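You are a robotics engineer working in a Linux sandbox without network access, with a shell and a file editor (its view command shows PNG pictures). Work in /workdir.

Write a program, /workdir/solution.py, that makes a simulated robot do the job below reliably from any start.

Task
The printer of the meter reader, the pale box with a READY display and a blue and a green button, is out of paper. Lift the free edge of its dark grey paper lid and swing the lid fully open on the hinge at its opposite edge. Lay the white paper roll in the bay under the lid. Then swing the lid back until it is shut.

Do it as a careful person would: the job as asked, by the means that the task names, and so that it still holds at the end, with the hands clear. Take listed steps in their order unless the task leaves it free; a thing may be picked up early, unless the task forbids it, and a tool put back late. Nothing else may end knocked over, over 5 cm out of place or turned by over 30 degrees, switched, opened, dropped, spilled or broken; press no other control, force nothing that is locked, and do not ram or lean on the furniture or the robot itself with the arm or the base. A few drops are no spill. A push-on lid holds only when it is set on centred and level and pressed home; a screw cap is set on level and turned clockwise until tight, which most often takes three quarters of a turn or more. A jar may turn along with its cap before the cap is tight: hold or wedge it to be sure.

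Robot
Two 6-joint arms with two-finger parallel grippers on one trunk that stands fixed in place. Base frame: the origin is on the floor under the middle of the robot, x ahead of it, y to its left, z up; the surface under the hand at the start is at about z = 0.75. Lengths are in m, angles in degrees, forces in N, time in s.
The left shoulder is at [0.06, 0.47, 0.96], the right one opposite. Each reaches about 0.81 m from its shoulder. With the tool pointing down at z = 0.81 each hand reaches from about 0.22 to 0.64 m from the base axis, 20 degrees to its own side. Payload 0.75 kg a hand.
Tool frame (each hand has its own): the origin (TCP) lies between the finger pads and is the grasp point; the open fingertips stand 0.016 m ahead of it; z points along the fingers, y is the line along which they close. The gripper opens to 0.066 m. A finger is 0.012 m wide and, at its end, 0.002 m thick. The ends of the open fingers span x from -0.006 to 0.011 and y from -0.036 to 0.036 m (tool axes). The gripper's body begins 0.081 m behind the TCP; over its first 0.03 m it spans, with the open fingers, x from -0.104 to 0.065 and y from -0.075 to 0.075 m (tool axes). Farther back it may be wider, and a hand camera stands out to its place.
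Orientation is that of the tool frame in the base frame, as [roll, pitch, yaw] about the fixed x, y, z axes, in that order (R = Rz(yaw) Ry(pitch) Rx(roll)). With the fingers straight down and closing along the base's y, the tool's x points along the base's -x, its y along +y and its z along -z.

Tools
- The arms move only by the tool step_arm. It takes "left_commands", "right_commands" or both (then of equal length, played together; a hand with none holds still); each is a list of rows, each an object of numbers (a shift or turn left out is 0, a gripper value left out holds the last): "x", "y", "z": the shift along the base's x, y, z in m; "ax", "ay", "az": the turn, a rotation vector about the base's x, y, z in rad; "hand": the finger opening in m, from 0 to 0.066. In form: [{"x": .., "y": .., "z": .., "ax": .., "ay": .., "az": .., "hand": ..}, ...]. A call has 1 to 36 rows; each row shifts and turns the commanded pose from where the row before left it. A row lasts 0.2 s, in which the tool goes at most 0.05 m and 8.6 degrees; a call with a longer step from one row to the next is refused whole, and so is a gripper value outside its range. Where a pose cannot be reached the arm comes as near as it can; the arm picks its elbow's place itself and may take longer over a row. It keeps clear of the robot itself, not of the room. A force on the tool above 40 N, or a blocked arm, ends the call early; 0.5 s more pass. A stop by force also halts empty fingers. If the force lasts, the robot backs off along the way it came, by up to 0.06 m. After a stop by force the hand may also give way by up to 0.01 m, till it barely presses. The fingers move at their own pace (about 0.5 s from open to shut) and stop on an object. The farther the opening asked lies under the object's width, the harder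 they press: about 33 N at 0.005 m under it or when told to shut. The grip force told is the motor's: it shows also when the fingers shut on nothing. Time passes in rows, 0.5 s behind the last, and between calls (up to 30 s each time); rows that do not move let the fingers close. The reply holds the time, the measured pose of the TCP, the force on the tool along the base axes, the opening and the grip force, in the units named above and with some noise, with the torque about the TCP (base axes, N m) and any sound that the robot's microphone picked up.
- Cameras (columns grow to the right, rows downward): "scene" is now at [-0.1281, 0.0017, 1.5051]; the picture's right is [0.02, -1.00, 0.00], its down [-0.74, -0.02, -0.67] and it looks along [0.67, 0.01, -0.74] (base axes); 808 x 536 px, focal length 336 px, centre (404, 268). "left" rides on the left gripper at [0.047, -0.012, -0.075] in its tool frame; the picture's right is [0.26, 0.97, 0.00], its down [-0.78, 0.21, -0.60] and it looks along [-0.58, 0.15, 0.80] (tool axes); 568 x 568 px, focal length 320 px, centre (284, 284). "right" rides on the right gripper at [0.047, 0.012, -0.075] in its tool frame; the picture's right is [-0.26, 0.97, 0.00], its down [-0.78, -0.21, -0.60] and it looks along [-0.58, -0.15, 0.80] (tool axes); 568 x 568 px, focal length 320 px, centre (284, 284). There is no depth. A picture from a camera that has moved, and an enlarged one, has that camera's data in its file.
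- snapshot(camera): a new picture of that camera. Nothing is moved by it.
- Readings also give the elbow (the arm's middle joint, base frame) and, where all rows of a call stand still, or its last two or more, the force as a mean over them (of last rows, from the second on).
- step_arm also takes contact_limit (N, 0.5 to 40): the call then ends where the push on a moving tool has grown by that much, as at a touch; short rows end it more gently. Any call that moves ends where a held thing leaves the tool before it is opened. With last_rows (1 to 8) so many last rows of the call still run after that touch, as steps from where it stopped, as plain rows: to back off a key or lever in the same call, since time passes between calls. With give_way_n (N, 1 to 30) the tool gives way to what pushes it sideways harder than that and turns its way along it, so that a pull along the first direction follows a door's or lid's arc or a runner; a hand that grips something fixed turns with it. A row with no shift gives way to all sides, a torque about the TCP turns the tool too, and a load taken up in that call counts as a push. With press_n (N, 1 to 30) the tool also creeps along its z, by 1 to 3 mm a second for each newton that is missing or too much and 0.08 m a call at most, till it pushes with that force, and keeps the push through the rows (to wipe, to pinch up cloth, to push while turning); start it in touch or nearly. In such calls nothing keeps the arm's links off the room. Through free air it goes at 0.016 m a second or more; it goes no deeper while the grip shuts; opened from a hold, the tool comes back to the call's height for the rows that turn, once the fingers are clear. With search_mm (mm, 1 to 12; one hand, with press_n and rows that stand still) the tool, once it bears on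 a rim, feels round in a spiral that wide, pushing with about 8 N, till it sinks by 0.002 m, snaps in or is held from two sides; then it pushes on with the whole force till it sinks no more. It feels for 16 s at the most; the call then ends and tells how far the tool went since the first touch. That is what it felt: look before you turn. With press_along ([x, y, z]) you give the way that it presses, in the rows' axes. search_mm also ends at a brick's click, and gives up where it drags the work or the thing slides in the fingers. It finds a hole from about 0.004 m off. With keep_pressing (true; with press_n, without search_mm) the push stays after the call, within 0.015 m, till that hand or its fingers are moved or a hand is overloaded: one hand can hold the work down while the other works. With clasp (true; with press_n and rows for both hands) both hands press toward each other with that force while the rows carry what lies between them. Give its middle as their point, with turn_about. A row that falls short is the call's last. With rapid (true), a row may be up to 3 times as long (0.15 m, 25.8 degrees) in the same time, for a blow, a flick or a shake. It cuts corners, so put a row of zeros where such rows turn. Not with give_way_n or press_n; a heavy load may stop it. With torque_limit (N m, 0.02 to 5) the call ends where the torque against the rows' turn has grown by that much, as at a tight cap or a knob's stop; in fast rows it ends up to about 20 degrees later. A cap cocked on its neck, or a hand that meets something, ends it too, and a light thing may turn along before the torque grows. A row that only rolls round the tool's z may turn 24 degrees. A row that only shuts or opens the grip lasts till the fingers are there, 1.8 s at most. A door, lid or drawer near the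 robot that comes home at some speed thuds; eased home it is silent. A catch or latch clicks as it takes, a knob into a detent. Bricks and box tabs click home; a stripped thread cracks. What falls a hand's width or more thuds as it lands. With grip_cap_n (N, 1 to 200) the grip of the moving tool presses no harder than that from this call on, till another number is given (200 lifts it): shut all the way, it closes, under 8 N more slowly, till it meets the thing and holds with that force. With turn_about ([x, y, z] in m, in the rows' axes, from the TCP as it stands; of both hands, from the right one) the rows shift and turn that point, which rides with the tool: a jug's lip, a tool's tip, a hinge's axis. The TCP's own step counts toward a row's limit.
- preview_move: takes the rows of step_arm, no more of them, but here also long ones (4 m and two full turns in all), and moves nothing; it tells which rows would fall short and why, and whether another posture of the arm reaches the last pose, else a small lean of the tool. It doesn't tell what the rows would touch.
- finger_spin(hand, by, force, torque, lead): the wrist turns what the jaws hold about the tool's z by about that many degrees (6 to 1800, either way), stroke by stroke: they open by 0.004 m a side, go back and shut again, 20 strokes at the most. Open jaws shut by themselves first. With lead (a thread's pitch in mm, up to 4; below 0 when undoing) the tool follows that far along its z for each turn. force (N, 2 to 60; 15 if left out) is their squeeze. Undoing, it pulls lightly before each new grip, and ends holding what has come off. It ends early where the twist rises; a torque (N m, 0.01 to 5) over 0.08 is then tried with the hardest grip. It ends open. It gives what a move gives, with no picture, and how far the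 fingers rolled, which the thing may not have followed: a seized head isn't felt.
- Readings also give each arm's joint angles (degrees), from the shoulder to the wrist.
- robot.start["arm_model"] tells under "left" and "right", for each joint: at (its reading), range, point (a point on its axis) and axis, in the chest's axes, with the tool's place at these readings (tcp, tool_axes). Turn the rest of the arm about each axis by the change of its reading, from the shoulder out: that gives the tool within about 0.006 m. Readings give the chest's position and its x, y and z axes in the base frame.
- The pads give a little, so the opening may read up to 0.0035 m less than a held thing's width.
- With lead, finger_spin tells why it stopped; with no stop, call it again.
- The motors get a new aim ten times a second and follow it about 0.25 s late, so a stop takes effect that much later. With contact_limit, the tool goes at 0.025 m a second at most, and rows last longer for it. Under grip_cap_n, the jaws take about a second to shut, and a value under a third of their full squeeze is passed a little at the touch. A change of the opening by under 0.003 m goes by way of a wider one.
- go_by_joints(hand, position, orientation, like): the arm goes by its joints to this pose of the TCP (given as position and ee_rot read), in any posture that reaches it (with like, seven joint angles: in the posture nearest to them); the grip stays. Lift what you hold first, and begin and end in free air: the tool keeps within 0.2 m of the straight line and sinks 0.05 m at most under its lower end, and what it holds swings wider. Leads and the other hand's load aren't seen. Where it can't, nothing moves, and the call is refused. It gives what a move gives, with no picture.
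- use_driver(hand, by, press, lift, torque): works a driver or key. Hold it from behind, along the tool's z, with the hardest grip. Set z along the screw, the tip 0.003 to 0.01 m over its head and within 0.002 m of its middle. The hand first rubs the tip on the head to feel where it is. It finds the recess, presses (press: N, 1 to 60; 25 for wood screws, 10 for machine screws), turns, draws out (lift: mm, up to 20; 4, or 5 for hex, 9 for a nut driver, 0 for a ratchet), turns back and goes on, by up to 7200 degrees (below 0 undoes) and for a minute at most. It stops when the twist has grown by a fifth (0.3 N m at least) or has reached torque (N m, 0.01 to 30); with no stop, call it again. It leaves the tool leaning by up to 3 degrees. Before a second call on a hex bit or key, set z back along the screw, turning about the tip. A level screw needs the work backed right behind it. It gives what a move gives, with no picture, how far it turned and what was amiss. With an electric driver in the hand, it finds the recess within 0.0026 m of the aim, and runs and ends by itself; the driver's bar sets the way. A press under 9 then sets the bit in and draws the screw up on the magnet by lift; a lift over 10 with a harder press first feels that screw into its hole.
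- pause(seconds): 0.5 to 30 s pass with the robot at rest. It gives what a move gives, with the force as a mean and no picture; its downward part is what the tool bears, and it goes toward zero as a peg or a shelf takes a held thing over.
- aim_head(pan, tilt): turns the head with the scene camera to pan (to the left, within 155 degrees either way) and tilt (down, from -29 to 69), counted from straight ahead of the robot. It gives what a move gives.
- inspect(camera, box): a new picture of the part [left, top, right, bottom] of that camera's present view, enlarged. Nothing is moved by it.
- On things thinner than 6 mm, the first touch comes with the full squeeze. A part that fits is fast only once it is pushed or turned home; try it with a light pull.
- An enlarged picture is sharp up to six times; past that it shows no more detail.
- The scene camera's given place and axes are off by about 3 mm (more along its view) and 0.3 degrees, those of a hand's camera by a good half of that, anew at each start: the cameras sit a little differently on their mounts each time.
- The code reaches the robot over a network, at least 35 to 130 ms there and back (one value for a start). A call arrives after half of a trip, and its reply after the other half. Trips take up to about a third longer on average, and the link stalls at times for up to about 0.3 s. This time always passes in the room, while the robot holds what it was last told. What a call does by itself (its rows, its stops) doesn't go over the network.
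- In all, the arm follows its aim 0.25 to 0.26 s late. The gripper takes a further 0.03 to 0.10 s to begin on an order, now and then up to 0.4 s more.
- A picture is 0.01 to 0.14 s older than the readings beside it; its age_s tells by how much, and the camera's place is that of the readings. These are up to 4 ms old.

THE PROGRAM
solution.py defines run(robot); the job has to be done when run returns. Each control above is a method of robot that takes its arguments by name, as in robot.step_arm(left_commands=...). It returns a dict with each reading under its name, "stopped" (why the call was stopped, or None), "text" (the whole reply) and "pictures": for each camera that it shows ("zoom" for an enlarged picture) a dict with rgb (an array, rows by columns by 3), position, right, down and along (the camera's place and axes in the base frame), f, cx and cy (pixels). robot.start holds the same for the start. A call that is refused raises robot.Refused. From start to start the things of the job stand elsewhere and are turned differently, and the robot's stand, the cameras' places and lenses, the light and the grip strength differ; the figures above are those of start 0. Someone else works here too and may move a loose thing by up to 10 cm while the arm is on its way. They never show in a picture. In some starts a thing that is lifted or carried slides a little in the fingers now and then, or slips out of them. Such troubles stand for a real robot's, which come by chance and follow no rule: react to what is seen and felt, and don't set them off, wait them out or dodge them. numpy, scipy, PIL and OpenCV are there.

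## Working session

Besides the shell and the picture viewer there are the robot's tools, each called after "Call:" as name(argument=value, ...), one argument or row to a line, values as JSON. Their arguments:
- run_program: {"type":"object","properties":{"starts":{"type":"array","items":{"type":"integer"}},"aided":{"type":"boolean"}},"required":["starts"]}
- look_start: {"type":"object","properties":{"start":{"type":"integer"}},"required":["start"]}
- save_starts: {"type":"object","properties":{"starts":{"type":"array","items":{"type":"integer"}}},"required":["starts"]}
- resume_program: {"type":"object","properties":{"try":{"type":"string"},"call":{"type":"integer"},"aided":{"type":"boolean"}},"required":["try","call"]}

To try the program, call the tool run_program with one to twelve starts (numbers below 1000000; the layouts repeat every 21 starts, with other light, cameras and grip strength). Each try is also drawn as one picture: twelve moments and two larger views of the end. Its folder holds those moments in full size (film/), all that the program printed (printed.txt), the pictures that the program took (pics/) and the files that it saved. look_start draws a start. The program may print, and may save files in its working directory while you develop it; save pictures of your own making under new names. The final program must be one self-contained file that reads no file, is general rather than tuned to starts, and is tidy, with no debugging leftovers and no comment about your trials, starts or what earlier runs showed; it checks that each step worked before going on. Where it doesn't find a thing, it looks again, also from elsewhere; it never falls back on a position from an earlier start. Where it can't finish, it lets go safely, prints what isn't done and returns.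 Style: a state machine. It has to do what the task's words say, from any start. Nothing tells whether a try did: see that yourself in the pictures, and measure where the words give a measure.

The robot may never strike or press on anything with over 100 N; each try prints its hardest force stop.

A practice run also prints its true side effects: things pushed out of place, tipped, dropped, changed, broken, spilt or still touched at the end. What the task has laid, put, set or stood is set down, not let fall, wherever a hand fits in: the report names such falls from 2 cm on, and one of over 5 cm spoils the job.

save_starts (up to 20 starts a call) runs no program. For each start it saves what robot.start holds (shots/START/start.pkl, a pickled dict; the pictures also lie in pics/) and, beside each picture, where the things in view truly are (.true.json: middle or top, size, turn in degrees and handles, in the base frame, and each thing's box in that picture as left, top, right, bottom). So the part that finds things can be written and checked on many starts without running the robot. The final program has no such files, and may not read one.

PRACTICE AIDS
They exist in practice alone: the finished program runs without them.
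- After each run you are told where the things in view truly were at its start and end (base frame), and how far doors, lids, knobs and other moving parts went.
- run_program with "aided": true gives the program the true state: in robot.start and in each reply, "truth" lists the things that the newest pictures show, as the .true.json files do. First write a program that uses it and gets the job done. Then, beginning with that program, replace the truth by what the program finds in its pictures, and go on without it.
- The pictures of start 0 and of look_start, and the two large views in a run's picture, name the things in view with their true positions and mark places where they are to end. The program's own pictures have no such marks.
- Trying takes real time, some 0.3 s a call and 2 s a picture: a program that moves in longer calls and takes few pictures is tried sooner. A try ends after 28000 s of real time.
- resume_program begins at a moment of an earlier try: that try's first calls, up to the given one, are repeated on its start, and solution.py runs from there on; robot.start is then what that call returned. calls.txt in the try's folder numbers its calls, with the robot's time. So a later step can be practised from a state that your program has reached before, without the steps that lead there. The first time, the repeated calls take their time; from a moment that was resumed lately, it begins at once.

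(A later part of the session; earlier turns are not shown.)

Call:
run_program(
  starts=[0],
  aided=true,
)

```text
start 0: the program ran to its end; ended at 12 s after 14 calls; force stops 0; side effects: none; picture: runs/003_start0/film.png
truly, at the start (base frame, m): paper lid middle [0.62, 0.065, 0.835], turned to -0.0 degrees (shut 0.0, open 105.0); printer paper roll middle [0.274, -0.033, 0.771], turned -132.0 degrees; bench scale tare button middle [0.504, -0.15, 0.769], slid to -0.0 (shut 0.0, open 0.002); ultrasonic water meter middle [0.538, -0.307, 0.803], turned -90.0 degrees; bench scale middle [0.59, -0.095, 0.759], turned -90.0 degrees; read button middle [0.529, 0.19, 0.788], slid to -0.0 (shut 0.0, open 0.004); print button middle [0.529, 0.14, 0.788], slid to -0.0 (shut 0.0, open 0.004); tester clamp lever middle [0.55, 0.44, 0.846], turned to 0.0 degrees (shut 0.0, open 90.0); meter reader middle [0.588, 0.18, 0.791], turned -90.0 degrees; ultrasonic water meter middle [0.66, -0.307, 0.803], turned -90.0 degrees
truly, at the end (base frame, m): paper lid middle [0.62, 0.065, 0.835], turned to -0.0 degrees (shut 0.0, open 105.0); printer paper roll middle [0.274, -0.033, 0.771], turned -132.0 degrees; paper roll bay top [0.623, 0.065, 0.78], turned -90.0 degrees; print button middle [0.529, 0.14, 0.788], slid to -0.0 (shut 0.0, open 0.004); read button middle [0.529, 0.19, 0.788], slid to -0.0 (shut 0.0, open 0.004); meter reader middle [0.588, 0.18, 0.791], turned -90.0 degrees; bench scale middle [0.59, -0.095, 0.759], turned -90.0 degrees; worn fibre washer middle [0.755, 0.267, 0.755], turned -90.0 degrees; scrap dish middle [0.755, 0.285, 0.763], turned -90.0 degrees; bench scale tare button middle [0.504, -0.15, 0.769], slid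 to -0.0 (shut 0.0, open 0.002); test record pad middle [0.8, 0.055, 0.754], turned -90.0 degrees; ink pad middle [0.765, -0.065, 0.756], turned -90.0 degrees; meter reader cord middle [0.855, 0.186, 0.772]; ultrasonic water meter middle [0.538, -0.307, 0.803], turned -90.0 degrees; tester clamp ram middle [0.55, 0.536, 0.807], slid to 0.0 (shut 0.0, open 0.017); washer dish middle [0.855, 0.365, 0.763], turned -90.0 degrees
truly, parts that move: paper lid turns from 0 (shut) to 105 (open) degrees: -0 at the start, -0 to -0 on the way, -0 at the end; bench scale tare button slides from 0 (shut) to 2 (open) mm: -0 at the start, -0 to -0 on the way, -0 at the end; read button slides from 0 (shut) to 4 (open) mm: -0 at the start, -0 to -0 on the way, -0 at the end; print button slides from 0 (shut) to 4 (open) mm: -0 at the start, -0 to -0 on the way, -0 at the end; tester clamp lever turns from 0 (shut) to 90 (open) degrees: 0 at the start, 0 to 0 on the way, 0 at the end; tester clamp ram slides from 0 (shut) to 17 (open) mm: 0 at the start, 0 to 0 on the way, 0 at the end
-106.8, 61.0, 138.1]
left_elbow: [0.1958, 0.2439, 1.1147]
right_position: [0.333, -0.1198, 1.0402]
right_ee_rot: [-179.4, -0.4, -179.9]
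right_wrist_force: [1.9, 1.5, 1.2]
right_mean force: [2.11, 1.99, 1.88]
right_moment: [-0.11, 0.17, 0.02]
right_finger_gap: 0.066
right_grip_force: 0.0
right_joint angles: [52.1, 17.5, 0.0, 70.2, 0.0, 93.0, 51.9]
right_elbow: [0.15, -0.354, 1.2279]
left joints allow a turn about the tool's z of: [310.0, -30.0]
chest position: [0.0001, -0.0001, 0.9602]
chest axes: [[1.0, 0.0, 0.0], [0.0, 1.0, 0.0], [0.0, 0.0, 1.0]]
head pan, tilt: [1.3, 47.9]
[]
cmd [0.52 0.13 0.88] [180.  60. 145.]
time_s: 8.0
left_position: [0.5163, 0.1311, 0.8618]
left_ee_rot: [167.3, 57.2, 129.7]
left_wrist_force: [7.5, -15.8, -9.2]
left_mean force: [9.57, -14.07, -9.0]
left_moment: [0.72, -0.95, -0.63]
left_finger_gap: 0.066
left_grip_force: 0.1
left_joint angles: [37.1, 29.5, 0.0, 108.9, -174.5, 16.5, 167.6]
left_elbow: [0.2191, 0.3491, 1.1918]
right_position: [0.333, -0.1197, 1.0401]
right_ee_rot: [-179.4, -0.4, -179.9]
right_wrist_force: [1.3, 1.8, 1.6]
right_mean force: [1.68, 1.75, 1.58]
right_moment: [-0.05, 0.12, 0.01]
right_finger_gap: 0.066
right_grip_force: 0.1
right_joint angles: [52.1, 17.5, 0.0, 70.2, 0.0, 93.0, 51.9]
right_elbow: [0.15, -0.354, 1.2279]
left joints allow a turn about the tool's z of: [350.0, 0.0]
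chest position: [0.0001, -0.0001, 0.9602]
chest axes: [[1.0, 0.0, 0.0], [0.0, 1.0, 0.0], [0.0, 0.0, 1.0]]
head pan, tilt: [1.3, 47.9]
[]
cmd [0.52 0.13 0.88] [180.  60. 145.]
time_s: 9.6
left_position: [0.5159, 0.1312, 0.8616]
left_ee_rot: [165.3, 56.9, 126.9]
left_wrist_force: [-1.0, -0.5, -0.7]
left_mean force: [7.85, -15.49, -8.6]
left_moment: [-0.06, -0.23, 0.01]
left_finger_gap: 0.0
left_grip_force: 25.3
left_joint angles: [37.0, 29.5, 0.0, 108.9, -176.1, 16.5, 167.5]
left_elbow: [0.219, 0.3499, 1.1921]
right_position: [0.3329, -0.1197, 1.0401]
right_ee_rot: [-179.4, -0.4, -179.9]
right_wrist_force: [2.9, 2.8, 3.1]
right_mean force: [1.4, 1.62, 0.97]
right_moment: [-0.2, 0.22, 0.06]
right_finger_gap: 0.066
right_grip_force: 0.0
right_joint angles: [52.1, 17.5, 0.0, 70.2, 0.0, 93.0, 51.9]
right_elbow: [0.15, -0.354, 1.2279]
left joints allow a turn about the tool's z of: [340.0, 0.0]
chest position: [0.0001, -0.0001, 0.9602]
chest axes: [[1.0, 0.0, 0.0], [0.0, 1.0, 0.0], [0.0, 0.0, 1.0]]
head pan, tilt: [1.3, 47.9]
stops so far: 1
stopped in row 2 (left hand): the arm was blocked; the commanded pose is now the measured one
[]
```

```bash
cd /workdir/runs/003_start0; ls -R . | head -60; cat calls.txt | cut -c1-200; grep -v "^right\|chest\|head" printed.txt | tail -n +2 | cut -c1-400
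```

```text
.:
calls.txt
film
film.png
pics
printed.txt
solution.py

./film:
00_0s.png
01_0s.png
02_3s.png
03_3s.png
04_6s.png
05_6s.png
06_8s.png
07_8s.png
08_11s.png
09_11s.png
10_12s.png
11_12s.png

./pics:
000_left.json
000_left.png
000_right.json
000_right.png
000_scene.json
000_scene.png
001_zoom.json
001_zoom.png
003_left.json
003_left.png
004_scene.json
004_scene.png
006_left.json
006_left.png
007_scene.json
007_scene.png
009_left.json
009_left.png
010_scene.json
010_scene.png
013_left.json
013_left.png
014_scene.json
014_scene.png
1 0.1 s inspect
2 2.9 s step_arm
3 3.1 s snapshot
4 3.2 s snapshot
5 5.4 s step_arm
6 5.6 s snapshot
7 5.7 s snapshot
8 8.0 s step_arm
9 8.1 s snapshot
10 8.2 s snapshot
11 9.6 s step_arm
12 11.2 s pause
13 11.3 s snapshot
14 11.4 s snapshot
7.66 times; it has an f, cx and cy of its own {'position': array([-0.1281,  0.0017,  1.5051]), 'right': array([ 0.0219, -0.9998,  0.    ]), 'down': array([-0.7413, -0.0163, -0.671 ]), 'along': array([ 0.6708,  0.0147, -0.7415]), 'f': 2575.7, 'cx': 526.5, 'cy': 513.0, 'age_s': 0.029, 'rgb': (536, 808, 3)}
cmd [0.45  0.065 0.93 ] [180.  45. 180.]
time_s: 2.9
left_position: [0.4469, 0.0695, 0.9279]
left_ee_rot: [179.3, 44.8, 179.3]
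left_wrist_force: [-9.5, 15.3, 1.8]
left_mean force: [-8.99, 15.13, 0.97]
left_moment: [0.23, 0.11, 0.28]
left_finger_gap: 0.066
left_grip_force: 0.1
left_joint angles: [58.5, 29.0, 0.0, 85.4, -50.4, 51.3, 85.9]
left_elbow: [0.1631, 0.302, 1.194]
left joints allow a turn about the tool's z of: [260.0, -90.0]
[]
cmd [0.5   0.065 0.86 ] [180.  80. 180.]
time_s: 5.4
left_position: [0.4964, 0.0681, 0.8573]
left_ee_rot: [177.0, 79.3, 176.3]
left_wrist_force: [-8.0, 12.4, 8.3]
left_mean force: [-8.87, 13.43, 7.17]
left_moment: [-0.1, 0.38, -0.15]
left_finger_gap: 0.066
left_grip_force: 0.0
left_joint angles: [59.0, 48.3, 0.0, 89.1, -106.8, 61.0, 138.1]
left_elbow: [0.1958, 0.2439, 1.1147]
left joints allow a turn about the tool's z of: [310.0, -30.0]
[]
cmd [0.52 0.13 0.88] [180.  60. 145.]
time_s: 8.0
left_position: [0.5163, 0.1311, 0.8618]
left_ee_rot: [167.3, 57.2, 129.7]
left_wrist_force: [7.5, -15.8, -9.2]
left_mean force: [9.57, -14.07, -9.0]
left_moment: [0.72, -0.95, -0.63]
left_finger_gap: 0.066
left_grip_force: 0.1
left_joint angles: [37.1, 29.5, 0.0, 108.9, -174.5, 16.5, 167.6]
left_elbow: [0.2191, 0.3491, 1.1918]
left joints allow a turn about the tool's z of: [350.0, 0.0]
[]
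cmd [0.52 0.13 0.88] [180.  60. 145.]
time_s: 9.6
left_position: [0.5159, 0.1312, 0.8616]
left_ee_rot: [165.3, 56.9, 126.9]
left_wrist_force: [-1.0, -0.5, -0.7]
left_mean force: [7.85, -15.49, -8.6]
left_moment: [-0.06, -0.23, 0.01]
left_finger_gap: 0.0
left_grip_force: 25.3
left_joint angles: [37.0, 29.5, 0.0, 108.9, -176.1, 16.5, 167.5]
left_elbow: [0.219, 0.3499, 1.1921]
left joints allow a turn about the tool's z of: [340.0, 0.0]
stops so far: 1
stopped in row 2 (left hand): the arm was blocked; the commanded pose is now the measured one
[]
```

View /workdir/runs/003_start0/film.png

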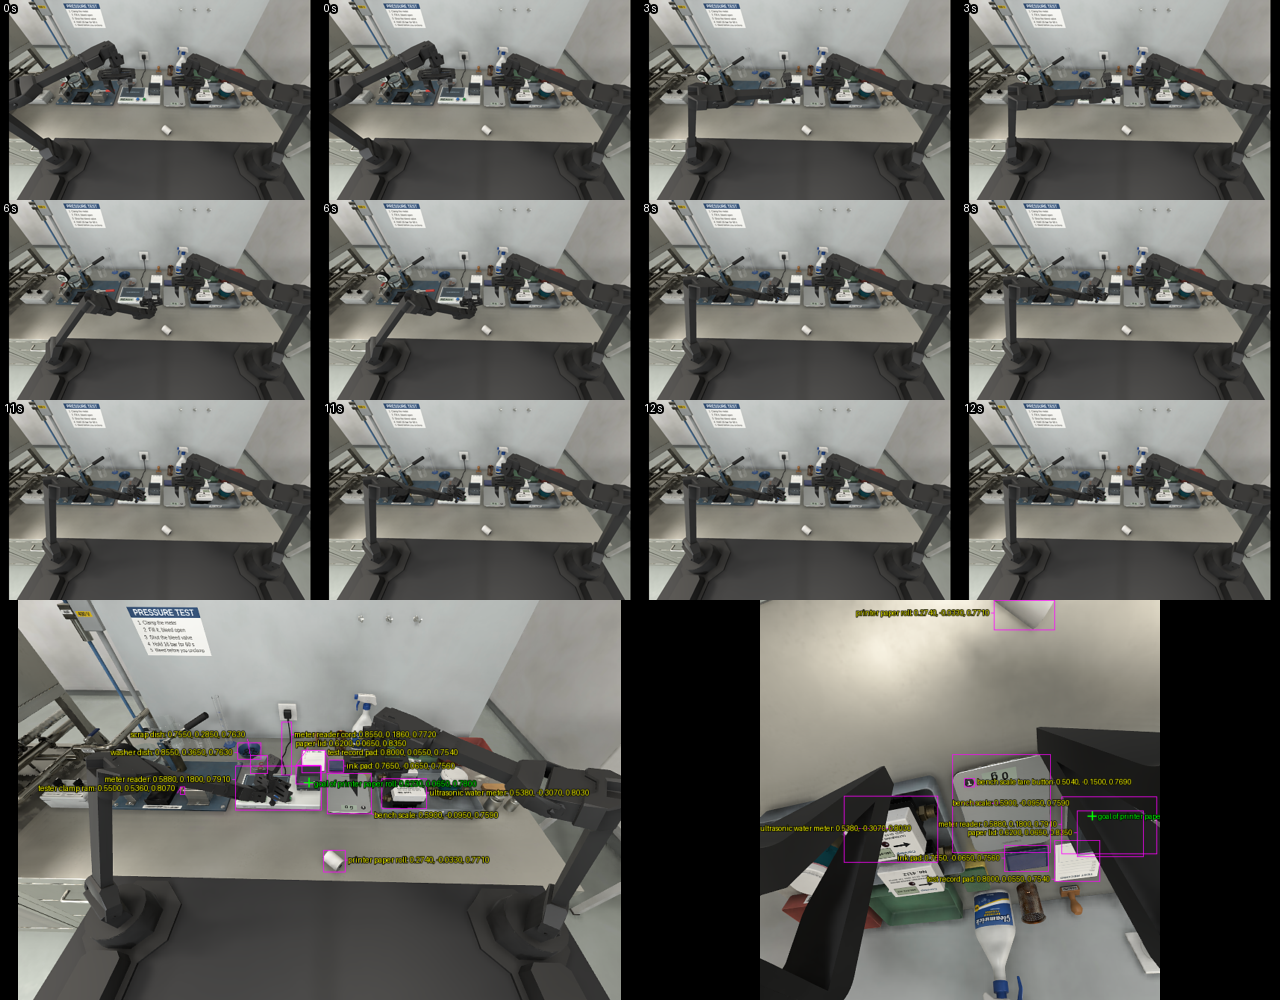

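```bash
cd /workdir; cat > mos.py <<'EOF'
import sys
from PIL import Image, ImageDraw
def mos(out, files, cols=2, h=None, crop=None):
    ims=[Image.open(f).convert('RGB') for f in files]
    if crop: ims=[i.crop(crop) for i in ims]
    if h: ims=[i.resize((int(i.width*h/i.height),h),Image.LANCZOS) for i in ims]
    w=max(i.width for i in ims); hh=max(i.height for i in ims)
    rows=(len(ims)+cols-1)//cols
    W=Image.new('RGB',(w*cols,hh*rows))
    for k,i in enumerate(ims):
        ImageDraw.Draw(i).text((3,3),'/'.join(files[k].split('/')[-3:]),fill=(255,255,0))
        W.paste(i,((k%cols)*w,(k//cols)*hh))
    W.save(out)
if __name__=='__main__':
    mos(sys.argv[1],sys.argv[4:],int(sys.argv[2]),int(sys.argv[3]) or None)
EOF
P=runs/003_start0/pics; python3 mos.py pics/a.png 2 0 $P/003_left.png $P/006_left.png $P/009_left.png $P/013_left.png
```

```text
(no output)
```

View /workdir/runs/003_start0/pics/001_zoom.png

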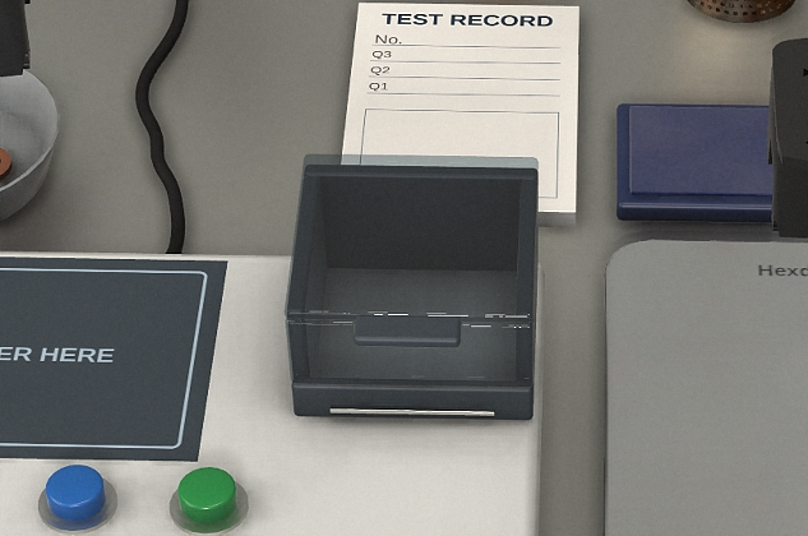

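View /workdir/pics/a.png

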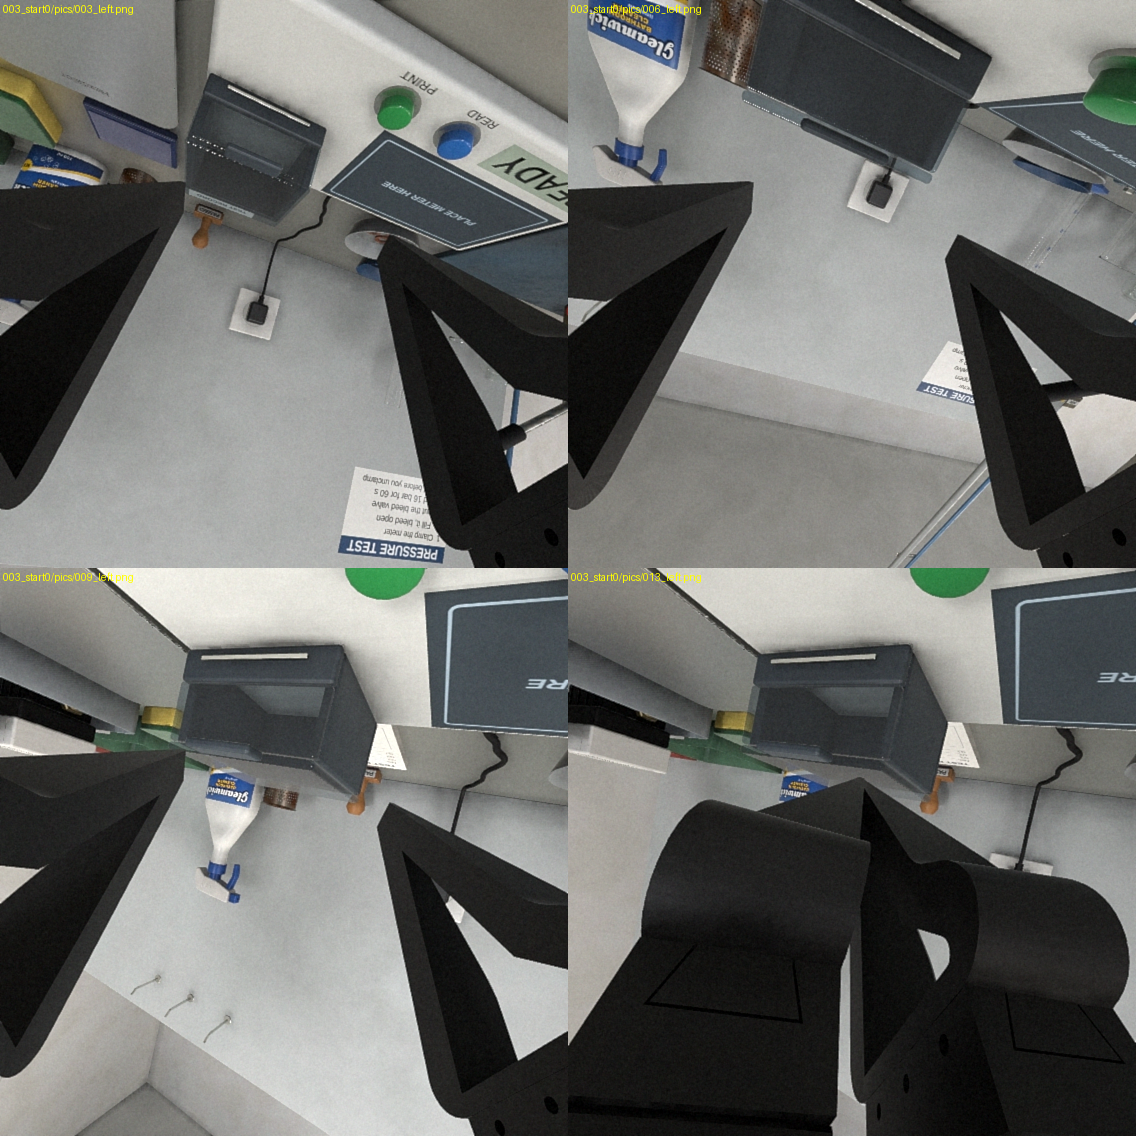

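```bash
cd /workdir; grep -h -o '{"name": "paper roll bay[^}]*}' shots/*/pics/*.true.json | sort | uniq -c | head -5;  grep -h -o '{"name": "meter reader cord[^}]*}' shots/*/pics/*.true.json | head -1
python3 - <<'EOF'
import json,glob,collections
d={}
for i in range(40):
  if i%21 in(6,13,18,19,20): continue
  for f in glob.glob(f'/workdir/shots/{i}/pics/*.true.json'):
    for t in json.load(open(f))['things']:
        t.pop('box',None)
        d.setdefault((t['name'],tuple(t.get('centre',t.get('top',())))) if 'roll' not in t['name'] or 'bay' in t['name'] else t['name'],t)
for k,t in d.items(): print(t)
import numpy as np
p=json.load(open('/workdir/runs/003_start0/pics/001_zoom.json'))
def hit(u,v,z):
    r=np.array(p['along'])+(u-p['cx'])/p['f']*np.array(p['right'])+(v-p['cy'])/p['f']*np.array(p['down'])
    o=np.array(p['position']); return (o+r*(z-o[2])/r[2]).round(4)
for n,u,v,z in [('lid BL',305,155,.838),('lid BR',538,157,.838),('lid FL',286,313,.838),('lid FR',535,317,.838),('tab FL',355,340,.838),('tab FR',461,340,.838),('tab BL',356,317,.838),('back wall top back L',304,166,.832),('back wall top in L',320,178,.832),('back wall top in R',520,180,.832),('floor back L',327,268,.78),('floor back R',517,270,.78),('front wall bottom L',294,416,.78),('front wall bottom R',533,419,.78),('front top L',292,386,.795),('green',208,487,.793),('blue',75,484,.793),('pad BR',227,262,.78),('pad FR',198,461,.78),('base BR',543,257,.78)]:
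    print(n,hit(u,v,z))
EOF
```

```text
      6 {"name": "paper roll bay", "top": [0.394, 0.486, 0.781], "size": [0.08, 0.08], "yaw": -45.0}
     15 {"name": "paper roll bay", "top": [0.623, 0.065, 0.78], "size": [0.08, 0.08], "yaw": -90.0}
      3 {"name": "paper roll bay", "top": [0.623, 0.115, 0.78], "size": [0.08, 0.08], "yaw": -90.0}
{"name": "meter reader cord", "centre": [0.473, 0.736, 0.772], "corners": [[0.555, 0.807, 0.799], [0.555, 0.807, 0.813], [0.35, 0.604, 0.767], [0.35, 0.604, 0.767]], "top_z": 0.87, "box": [373, 301, 394, 321]}
{'name': 'paper lid', 'centre': [0.62, 0.065, 0.835], 'handles': [[0.569, 0.065, 0.835]], 'moves': 'turns', 'axis': [0.0, 1.0, 0.0], 'pivot': [0.67, 0.18, 0.835], 'now': -0.0, 'shut_open': [0.0, 105.0]}
{'name': 'printer paper roll', 'centre': [0.274, -0.033, 0.771], 'size': [0.057, 0.042, 0.042], 'yaw': -132.0, 'tilt': 0, 'foot_top_z': [0.75, 0.792]}
{'name': 'bench scale tare button', 'centre': [0.504, -0.15, 0.769], 'handles': [[0.504, -0.15, 0.771]], 'moves': 'slides', 'axis': [0.0, 0.0, -1.0], 'now': -0.0, 'shut_open': [0.0, 0.002]}
{'name': 'ultrasonic water meter', 'centre': [0.538, -0.307, 0.803], 'size': [0.162, 0.09, 0.098], 'yaw': -90.0, 'tilt': 0, 'foot_top_z': [0.754, 0.852]}
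{'name': 'bench scale', 'centre': [0.59, -0.095, 0.759], 'size': [0.17, 0.22, 0.018], 'yaw': -90.0, 'tilt': 0, 'foot_top_z': [0.75, 0.768]}
{'name': 'read button', 'centre': [0.529, 0.19, 0.788], 'handles': [[0.529, 0.19, 0.793]], 'moves': 'slides', 'axis': [0.0, 0.0, -1.0], 'now': -0.0, 'shut_open': [0.0, 0.004]}
{'name': 'print button', 'centre': [0.529, 0.14, 0.788], 'handles': [[0.529, 0.14, 0.793]], 'moves': 'slides', 'axis': [0.0, 0.0, -1.0], 'now': -0.0, 'shut_open': [0.0, 0.004]}
{'name': 'tester clamp lever', 'centre': [0.55, 0.44, 0.846], 'handles': [[0.55, 0.39, 0.852]], 'moves': 'turns', 'axis': [0.0, 0.0, 1.0], 'pivot': [0.55, 0.485, 0.83], 'now': 0.0, 'shut_open': [0.0, 90.0]}
{'name': 'meter reader', 'centre': [0.588, 0.18, 0.791], 'size': [0.33, 0.175, 0.082], 'yaw': -90.0, 'tilt': 0, 'foot_top_z': [0.75, 0.832]}
{'name': 'ultrasonic water meter', 'centre': [0.66, -0.307, 0.803], 'size': [0.162, 0.09, 0.098], 'yaw': -90.0, 'tilt': 0, 'foot_top_z': [0.754, 0.852]}
{'name': 'tester clamp lever', 'centre': [0.55, 0.439, 0.846], 'handles': [[0.55, 0.39, 0.852]], 'moves': 'turns', 'axis': [0.0, 0.0, 1.0], 'pivot': [0.55, 0.485, 0.83], 'now': 0.0, 'shut_open': [0.0, 90.0]}
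{'name': 'tester clamp ram', 'centre': [0.55, 0.536, 0.807], 'moves': 'slides', 'axis': [0.0, 1.0, 0.0], 'now': 0.0, 'shut_open': [0.0, 0.017]}
{'name': 'hand pump lever', 'centre': [0.715, 0.523, 0.982], 'handles': [[0.715, 0.483, 1.005]], 'moves': 'turns', 'axis': [1.0, 0.0, 0.0], 'pivot': [0.715, 0.665, 0.9], 'now': -0.0, 'shut_open': [0.0, 35.0]}
{'name': 'paper roll bay', 'top': [0.623, 0.065, 0.78], 'size': [0.08, 0.08], 'yaw': -90.0}
lid BL [0.6663 0.1076 0.838 ]
lid BR [0.6671 0.0145 0.838 ]
lid FL [0.5747 0.1075 0.838 ]
lid FR [0.5746 0.0139 0.838 ]
tab FL [0.5607 0.0806 0.838 ]
tab FR [0.5616 0.0412 0.838 ]
tab BL [0.5731 0.081  0.838 ]
back wall top back L [0.6666 0.1085 0.832 ]
back wall top in L [0.6594 0.1015 0.832 ]
back wall top in R [0.66   0.0216 0.832 ]
floor back L [0.6633 0.1019 0.78  ]
floor back R [0.6638 0.023  0.78  ]
front wall bottom L [0.5773 0.1086 0.78  ]
front wall bottom R [0.5777 0.0146 0.78  ]
front top L [0.5789 0.1085 0.795 ]
green [0.5267 0.1359 0.793 ]
blue [0.5271 0.1862 0.793 ]
pad BR [0.666  0.1438 0.78  ]
pad FR [0.5522 0.1437 0.78  ]
base BR [0.672  0.0124 0.78  ]
```

```bash
mkdir -p /workdir/dev; cd /workdir/dev; cat > base.py <<'EOF'
import numpy as np, cv2, pickle
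from scipy.spatial.transform import Rotation as Rot
np.set_printoptions(precision=4, suppress=True, linewidth=160)
def rx(a): a=np.radians(a); c,s=np.cos(a),np.sin(a); return np.array([[1,0,0],[0,c,-s],[0,s,c]])
def ry(a): a=np.radians(a); c,s=np.cos(a),np.sin(a); return np.array([[c,0,s],[0,1,0],[-s,0,c]])
def rz(a): a=np.radians(a); c,s=np.cos(a),np.sin(a); return np.array([[c,-s,0],[s,c,0],[0,0,1]])
def proj(p, X):
    d = np.asarray(X) - p['position']
    z=d@p['along']
    return np.stack([p['cx'] + p['f']*(d@p['right'])/z, p['cy'] + p['f']*(d@p['down'])/z],-1)
def tool(az, tilt, roll=0): return rz(az)@ry(180-tilt)@rz(roll)
L1,L2,L3,OFF=0.30594,0.3,0.2,11.31
LO=np.array([-175,-104,2,-175,-105,-175.]); HI=np.array([175,70,178,175,126,175.])
SH={'left':np.array([0.06,0.47,0.96]),'right':np.array([0.06,-0.47,0.96])}
def canon(side,q):
    s=-1 if side=='left' else 1
    return np.array([s*q[0],q[1],q[3],s*q[4],q[5],s*q[6]])
def uncanon(side,a):
    s=-1 if side=='left' else 1
    return [float(v) for v in (s*a[0],a[1],0,a[2],s*a[3],a[4],s*a[5])]
def fk(side,a):
    R1=rz(a[0]); e=SH[side]+R1@ry(a[1]+OFF)[:,2]*L1
    R3=R1@ry(a[1]+a[2]); w=e+R3[:,2]*L2
    R=R3@rz(a[3])@ry(a[4])@rz(a[5])
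    return w+R[:,2]*L3,R
def ik(side,p,R):
    w=p-R[:,2]*L3-SH[side]; d=np.linalg.norm(w)
    if d>L1+L2-1e-4: return []
    a1=np.degrees(np.arctan2(w[1],w[0]))
    bend=np.degrees(np.arccos((d*d-L1*L1-L2*L2)/(2*L1*L2)))
    up=np.degrees(np.arctan2(np.hypot(w[0],w[1]),w[2])-np.arccos((d*d+L1*L1-L2*L2)/(2*d*L1)))
    a2=up-OFF; a3=bend+OFF
    M=(rz(a1)@ry(a2+a3)).T@R
    out=[]
    for s in (1,-1):
        a5=np.degrees(np.arctan2(s*np.hypot(M[0,2],M[1,2]),M[2,2]))
        a4=np.degrees(np.arctan2(s*M[1,2],s*M[0,2])); a6=np.degrees(np.arctan2(s*M[2,1],-s*M[2,0]))
        out.append(np.array([a1,a2,a3,a4,a5,a6]))
    return out
class A:
    def __init__(s, robot, side):
        s.r=robot; s.side=side; s.read(robot.start); s.p=s.mp.copy(); s.R=s.mR.copy()
    def read(s,o):
        s.o=o
        s.mp=np.array(o[s.side+'_position']); s.mR=Rot.from_euler('xyz',o[s.side+'_ee_rot'],degrees=True).as_matrix(); s.a=canon(s.side,o[s.side+'_joint angles'])
    def path(s,poses,hand=None,hold=2,quiet=False,**kw):
        rows=[]
        for p,R in poses:
            row=dict(zip(['x','y','z','ax','ay','az'],map(float,np.r_[p-s.p,Rot.from_matrix(R@s.R.T).as_rotvec()])))
            if hand is not None: row['hand']=hand
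            rows.append(row); s.p=np.array(p); s.R=R
        rows+=[{}]*hold
        for i in range(0,len(rows),36):
            o=s.r.step_arm(**{s.side+'_commands':rows[i:i+36]},**kw); s.read(o)
            if o['stopped']:
                print('STOPPED',o['stopped']); s.p=s.mp.copy(); s.R=s.mR.copy(); break
        if not quiet: print(s.side,'t',o['time_s'],'cmd',s.p,'err mm',((s.mp-s.p)*1e3).round(1),'deg',np.degrees(Rot.from_matrix(s.mR@s.R.T).as_rotvec()).round(1),'F',o[s.side+'_wrist_force'],'gap',o[s.side+'_finger_gap'],'a',s.a, [l for l in o['text'].split('\n') if 'sound' in l or 'heard' in l or 'short' in l])
        return o
    def go(s,p,R,hand=None,step=0.03,**kw):
        p=np.array(p,float); d=p-s.p; rv=Rot.from_matrix(R@s.R.T).as_rotvec()
        n=int(max(1,np.ceil(np.linalg.norm(d)/step),np.ceil(np.linalg.norm(rv)/0.12)))
        return s.path([(s.p+d*k/n,Rot.from_rotvec(rv*k/n).as_matrix()@s.R) for k in range(1,n+1)],hand,**kw)
    def goj(s,p,R,branch=0,hand=None,**kw):
        a0=min(ik(s.side,s.p,s.R),key=lambda a:np.abs(a-s.a).sum()); a1=ik(s.side,np.array(p,float),R)[branch]
        assert (a1>LO).all() and (a1<HI).all(),a1
        fine=[fk(s.side,a0+(a1-a0)*t) for t in np.linspace(0,1,41)]
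        m=max(max(np.linalg.norm(b[0]-a[0])/0.035,Rot.from_matrix(b[1]@a[1].T).magnitude()/0.12) for a,b in zip(fine,fine[1:]))*40
        n=int(np.ceil(max(m,np.abs(a1-a0).max()/10,1)))
        return s.path([fk(s.side,a0+(a1-a0)*k/n) for k in range(1,n+1)],hand,**kw)
def zoom(robot,cam,pic,X,half):
    c=proj(pic,X); h,w=pic['rgb'].shape[:2]; hy=half*h/w
    return robot.inspect(camera=cam,box=[int(c[0]-half),int(c[1]-hy),int(c[0]+half),int(c[1]+hy)])
EOF
cat > e2.py <<'EOF'
def run(robot):
    L=A(robot,'left'); Rr=A(robot,'right')
    Rr.goj([0.3,-0.45,1.1],tool(0,0))
    L.goj([0.3,0.5,1.1],tool(0,0))
    robot.aim_head(pan=10,tilt=45)
    sc=robot.snapshot(camera='scene')['pictures']['scene']
    zoom(robot,'scene',sc,[0.59,0.18,0.78],70)
    for p,R in [([0.42,0.17,0.95],tool(0,0)),([0.48,0.13,0.88],tool(0,15)),([0.52,0.065,0.86],tool(0,40)),([0.54,0.065,0.83],tool(0,60)),([0.53,0.065,0.86],tool(0,60)),([0.58,0.15,0.93],tool(-30,20)),([0.62,0.08,0.9],tool(0,60,-179)),([0.4,0.1,1.0],tool(0,0))]:
        try: L.goj(p,R)
        except Exception as e: print('skip',e); continue
        robot.snapshot(camera='left')
    # finger shape
    L.go([0.33,0.1,0.85],tool(0,0))
    for g in (0.066,0.045,0.02,0.0):
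        L.go(L.p,L.R,hand=g,hold=5); robot.snapshot(camera='left')
    # side views of the gripper through the scene camera (looks 45 deg down)
    robot.aim_head(pan=0,tilt=45)
    sc=robot.snapshot(camera='scene')['pictures']['scene']
    L.go([0.33,0.1,1.0],tool(0,0),hand=0.066)
    for R in (tool(-90,60,0),tool(-90,60,-45),tool(-90,60,45)):
        L.goj([0.3,-0.08,1.05],R,hand=0.066)
        zoom(robot,'scene',sc,L.mp-L.mR[:,2]*0.07,90)
EOF
cat base.py e2.py > ../solution.py; python3 - <<'EOF'
from base import *
import json
for side,q,p in [('left',[58.5, 29.0, 0.0, 85.4, -50.4, 51.3, 85.9],[0.4469, 0.0695, 0.9279]),('right',[52.1, 17.5, 0.0, 70.2, 0.0, 93.0, 51.9],[0.333, -0.1198, 1.0402])]:
    P,R=fk(side,canon(side,q)); print(P,p,Rot.from_matrix(R).as_euler('xyz',degrees=True),ik(side,P,R))
# how far are the hand cameras from where they are read?
for i in range(12):
  for cam in ('left','right','scene'):
    p={k:np.array(v) for k,v in json.load(open(f'../shots/{i}/pics/000_{cam}.json')).items()}
    out=[]
    for t in json.load(open(f'../shots/{i}/pics/000_{cam}.true.json'))['things']:
        if 'button' in t['name'] and 'box' in t:
            b=t['box']; out.append((np.array([(b[0]+b[2])/2,(b[1]+b[3])/2])-proj(p,t['centre'])).round(0))
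    print(i,cam,p['f'],out,end=' | ')
  print()
EOF
```

```text
[0.4467 0.0691 0.9271] [0.4469, 0.0695, 0.9279] [179.2168  44.6519 179.2056] [array([-58.5,  29. ,  85.4,  50.4,  51.3, -85.9]), array([ -58.5,   29. ,   85.4, -129.6,  -51.3,   94.1])]
[ 0.3332 -0.1191  1.0401] [0.333, -0.1198, 1.0402] [-179.4491   -0.4319 -179.8021] [array([52.1, 17.5, 70.2, -0. , 93. , 51.9]), array([  52.1,   17.5,   70.2,  180. ,  -93. , -128.1])]
0 left 320.1 [array([-30.,  -3.]), array([-31.,  -8.])] | 0 right 320.1 [array([ 0., -3.])] | 0 scene 336.4 [array([1., 1.]), array([1., 0.])] | 
1 left 320.1 [array([ 3., 10.]), array([ 3., 12.])] | 1 right 320.1 [array([-5.,  1.])] | 1 scene 327.5 [array([-2., -0.]), array([-2.,  0.]), array([-2.,  0.])] | 
2 left 320.1 [array([8., 0.]), array([8., 0.])] | 2 right 320.1 [array([ 13., -24.])] | 2 scene 322.1 [array([ 0., -1.]), array([ 0., -0.])] | 
3 left 320.1 [array([2., 3.]), array([3., 1.])] | 3 right 320.1 [array([-8.,  3.])] | 3 scene 344.9 [array([-2.,  1.]), array([-2.,  0.])] | 
4 left 320.1 [array([ 20., -11.]), array([ 21., -11.])] | 4 right 320.1 [array([ 9., -0.])] | 4 scene 381.6 [array([ 2., -1.]), array([ 2., -1.]), array([ 2., -2.])] | 
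5 left 320.1 [array([12.,  2.]), array([13.,  3.])] | 5 right 320.1 [array([-12., -10.])] | 5 scene 350.3 [array([ 1., -0.]), array([ 1., -1.])] | 
6 left 320.1 [array([-2.,  4.]), array([-2.,  3.])] | 6 right 320.1 [array([-16.,  11.])] | 6 scene 363.3 [array([-1.,  3.]), array([-1.,  2.]), array([0., 3.])] | 
7 left 320.1 [array([3., 3.]), array([10.,  5.])] | 7 right 320.1 [array([ 10., -11.])] | 7 scene 325.2 [array([ 1., -0.]), array([ 1., -0.])] | 
8 left 320.1 [array([-13., -17.]), array([-14., -17.])] | 8 right 320.1 [array([10.,  5.])] | 8 scene 303.2 [array([-0.,  1.]), array([-1.,  1.])] | 
9 left 320.1 [array([-7., -8.]), array([-8., -7.])] | 9 right 320.1 [array([-4.,  1.])] | 9 scene 313.1 [array([-1.,  1.]), array([-1.,  0.])] | 
10 left 320.1 [array([-4.,  6.]), array([-4.,  7.])] | 10 right 320.1 [array([14., 14.])] | 10 scene 358.5 [array([1., 1.]), array([1., 2.]), array([1., 2.])] | 
11 left 320.1 [array([ -6., -12.]), array([ -5., -11.])] | 11 right 320.1 [array([ -8., -20.])] | 11 scene 361.1 [array([-3., -2.]), array([-2., -2.]), array([-2., -2.])] | 
```

Call:
run_program(
  starts=[0],
  aided=true,
)

```text
start 0: the program ran to its end; ended at 64 s after 39 calls; force stops 0; side effects: none; picture: runs/004_start0/film.png
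truly, at the start (base frame, m): paper lid middle [0.62, 0.065, 0.835], turned to -0.0 degrees (shut 0.0, open 105.0); printer paper roll middle [0.274, -0.033, 0.771], turned -132.0 degrees; bench scale tare button middle [0.504, -0.15, 0.769], slid to -0.0 (shut 0.0, open 0.002); ultrasonic water meter middle [0.538, -0.307, 0.803], turned -90.0 degrees; bench scale middle [0.59, -0.095, 0.759], turned -90.0 degrees; read button middle [0.529, 0.19, 0.788], slid to -0.0 (shut 0.0, open 0.004); print button middle [0.529, 0.14, 0.788], slid to -0.0 (shut 0.0, open 0.004); tester clamp lever middle [0.55, 0.44, 0.846], turned to 0.0 degrees (shut 0.0, open 90.0); meter reader middle [0.588, 0.18, 0.791], turned -90.0 degrees; ultrasonic water meter middle [0.66, -0.307, 0.803], turned -90.0 degrees
truly, at the end (base frame, m): paper lid middle [0.621, 0.065, 0.836], turned to 0.8 degrees (shut 0.0, open 105.0); printer paper roll middle [0.274, -0.033, 0.771], turned -132.0 degrees; bench scale tare button middle [0.504, -0.15, 0.769], slid to -0.0 (shut 0.0, open 0.002); spare meter lid middle [0.603, -0.495, 0.865], turned to -0.0 degrees (shut 0.0, open 265.0); bench scale middle [0.59, -0.095, 0.759], turned -90.0 degrees; print button middle [0.529, 0.14, 0.788], slid to -0.0 (shut 0.0, open 0.004); ultrasonic water meter middle [0.538, -0.307, 0.803], turned -90.0 degrees; dial water meter middle [0.599, -0.495, 0.808], turned -90.0 degrees; read button middle [0.529, 0.19, 0.788], slid to -0.0 (shut 0.0, open 0.004); large check weight middle [0.53, -0.65, 0.788], turned -90.0 degrees
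truly, parts that move: paper lid turns from 0 (shut) to 105 (open) degrees: -0 at the start, -0 to 0.8 on the way, 0.8 at the end; bench scale tare button slides from 0 (shut) to 2 (open) mm: -0 at the start, -0 to -0 on the way, -0 at the end; read button slides from 0 (shut) to 4 (open) mm: -0 at the start, -0 to -0 on the way, -0 at the end; print button slides from 0 (shut) to 4 (open) mm: -0 at the start, -0 to -0 on the way, -0 at the end; tester clamp lever turns from 0 (shut) to 90 (open) degrees: 0 at the start, 0 to 0 on the way, 0 at the end; spare meter lid turns from 0 (shut) to 265 (open) degrees: -0 at the start, -0 to -0 on the way, -0 at the end; tester clamp ram slides from 0 (shut) to 17 (open) mm: 0 at the start, 0 to 0 on the way, 0 at the end; hand pump lever turns from 0 (shut) to 35 (open) degrees: -0 at the start, -0 to -0 on the way, -0 at the end
6 a [-39.4  22.4  79.7  -0.3  78.3 -39.3] []
left t 14.2 cmd [0.48 0.13 0.88] err mm [-4.5  6.   1.8] deg [-0.2  0.5 -0.3] F [-13.3, 12.6, 0.4] gap 0.066 a [-42.3  33.   77.3  11.   59.2 -46.9] []
left t 16.2 cmd [0.52  0.065 0.86 ] err mm [-2.3  6.2 -1.4] deg [ 0.2  0.3 -0.3] F [-9.8, 11.3, 3.3] gap 0.066 a [-50.4  42.5  72.8  43.3  45.7 -75.9] []
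left t 18.3 cmd [0.54  0.065 0.83 ] err mm [0.5 3.4 2.5] deg [-0.1 -0.3 -0.1] F [3.2, -4.2, 4.2] gap 0.066 a [ -52.6   49.    77.9   83.4   43.8 -113.9] []
left t 19.7 cmd [0.53  0.065 0.86 ] err mm [ -0.9   3.8 -24.8] deg [ 1.5  1.2 -0.5] F [12.3, -13.5, -9.9] gap 0.066 a [ -53.5   47.4   79.5   81.    44.4 -110.9] []
left t 23.5 cmd [0.58 0.15 0.93] err mm [ -5.7   2.4 -27.4] deg [ 0.8  2.5 -0.3] F [17.9, -11.4, -2.8] gap 0.066 a [-31.7  43.   55.7  -0.2  64.   -1.4] []
left t 29.8 cmd [0.62 0.08 0.9 ] err mm [-0.8  3.6 -1.2] deg [0.6 1.5 1.4] F [-5.4, 5.7, 3.8] gap 0.066 a [-45.2  50.6  59.2  64.8  43.6  95.6] []
left t 37.2 cmd [0.4 0.1 1. ] err mm [  0.4   1.  -17. ] deg [ 1.   1.  -0.3] F [14.6, -16.4, 1.7] gap 0.066 a [-47.3  31.4  59.   -0.1  91.  -47. ] []
left t 39.6 cmd [0.33 0.1  0.85] err mm [-0.8  3.9 -4. ] deg [ 0.2  0.2 -0.3] F [8.8, -9.1, 2.3] gap 0.066 a [-53.7  28.5  91.4  -0.   60.4 -53.4] []
left t 41.4 cmd [0.33 0.1  0.85] err mm [-1.3  4.2 -4.5] deg [ 0.3  0.2 -0.3] F [6.2, -7.8, 0.6] gap 0.066 a [-53.7  28.5  91.5  -0.   60.4 -53.4] []
left t 43.6 cmd [0.33 0.1  0.85] err mm [-1.9  4.9 -4.3] deg [ 0.5  0.4 -0.3] F [-2.0, 2.9, -1.2] gap 0.045 a [-53.7  28.5  91.5  -0.   60.6 -53.4] []
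left t 45.8 cmd [0.33 0.1  0.85] err mm [-1.7  4.2 -4.7] deg [0.3 0.1 0.3] F [7.4, -8.8, 1.8] gap 0.0201 a [-53.8  28.4  91.7   0.1  60.2 -54.1] []
left t 48.0 cmd [0.33 0.1  0.85] err mm [-2.1  4.2 -4.8] deg [ 0.3  0.2 -0.1] F [3.2, -4.1, -0.9] gap 0.0 a [-53.8  28.4  91.7  -0.   60.2 -53.6] []
left t 51.8 cmd [0.33 0.1  1.  ] err mm [ -2.3   3.  -16.9] deg [1.7 0.8 0.1] F [-1.0, 0.5, -9.3] gap 0.066 a [-54.   21.   75.9   0.3  85.  -54. ] []
left t 57.0 cmd [ 0.3  -0.08  1.05] err mm [  0.6   0.6 -17.5] deg [ 1.6  1.5 -0.8] F [7.3, -11.4, -0.9] gap 0.066 a [-57.1  21.   84.8 -57.   35.2  69.7] []
left t 59.7 cmd [ 0.3  -0.08  1.05] err mm [  0.8  -1.5 -16.3] deg [ 0.9  0.8 -0.3] F [10.7, -13.8, -0.7] gap 0.066 a [-57.4  20.9  85.  -57.8  34.   25.6] []
left t 63.7 cmd [ 0.3  -0.08  1.05] err mm [ -1.3   1.3 -17.8] deg [ 2.4  1.8 -0.8] F [-1.1, 2.2, -4.1] gap 0.066 a [-57.3  20.9  84.6 -55.4  35.6 112.8] []
```

```bash
cd /workdir; P=runs/004_start0/pics; ls $P | grep png | tr '\n' ' '; head -5 runs/004_start0/printed.txt; python3 mos.py pics/a.png 3 0 $(ls $P/*_left.png | sed -n 2,10p)
```

```text
000_left.png 000_right.png 000_scene.png 005_scene.png 006_zoom.png 008_left.png 011_left.png 013_left.png 015_left.png 018_left.png 020_left.png 023_left.png 026_left.png 029_left.png 032_left.png 034_left.png 036_left.png 039_scene.png 043_zoom.png 045_zoom.png 048_zoom.png right t 3.6 cmd [ 0.3  -0.45  1.1 ] err mm [ 4.8 -0.7  2.4] deg [ 0.7  0.2 -0.3] F [13.4, 2.6, 7.8] gap 0.066 a [  4.  -20.8 103.    0.7  98.    4.3] []
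left t 6.9 cmd [0.3 0.5 1.1] err mm [3.8 0.8 1.8] deg [-0.8  0.8 -0.1] F [12.4, 0.5, 7.7] gap 0.066 a [  7.8 -20.3 102.8  -0.7  98.5   7.8] []
left t 12.3 cmd [0.42 0.17 0.95] err mm [-4.1  6.2  2.1] deg [ 0.   0.4 -0. ] F [-13.7, 11.1, -1.7] gap 0.066 a [-39.4  22.4  79.7  -0.3  78.3 -39.3] []
left t 14.2 cmd [0.48 0.13 0.88] err mm [-4.5  6.   1.8] deg [-0.2  0.5 -0.3] F [-13.3, 12.6, 0.4] gap 0.066 a [-42.3  33.   77.3  11.   59.2 -46.9] []
left t 16.2 cmd [0.52  0.065 0.86 ] err mm [-2.3  6.2 -1.4] deg [ 0.2  0.3 -0.3] F [-9.8, 11.3, 3.3] gap 0.066 a [-50.4  42.5  72.8  43.3  45.7 -75.9] []
```

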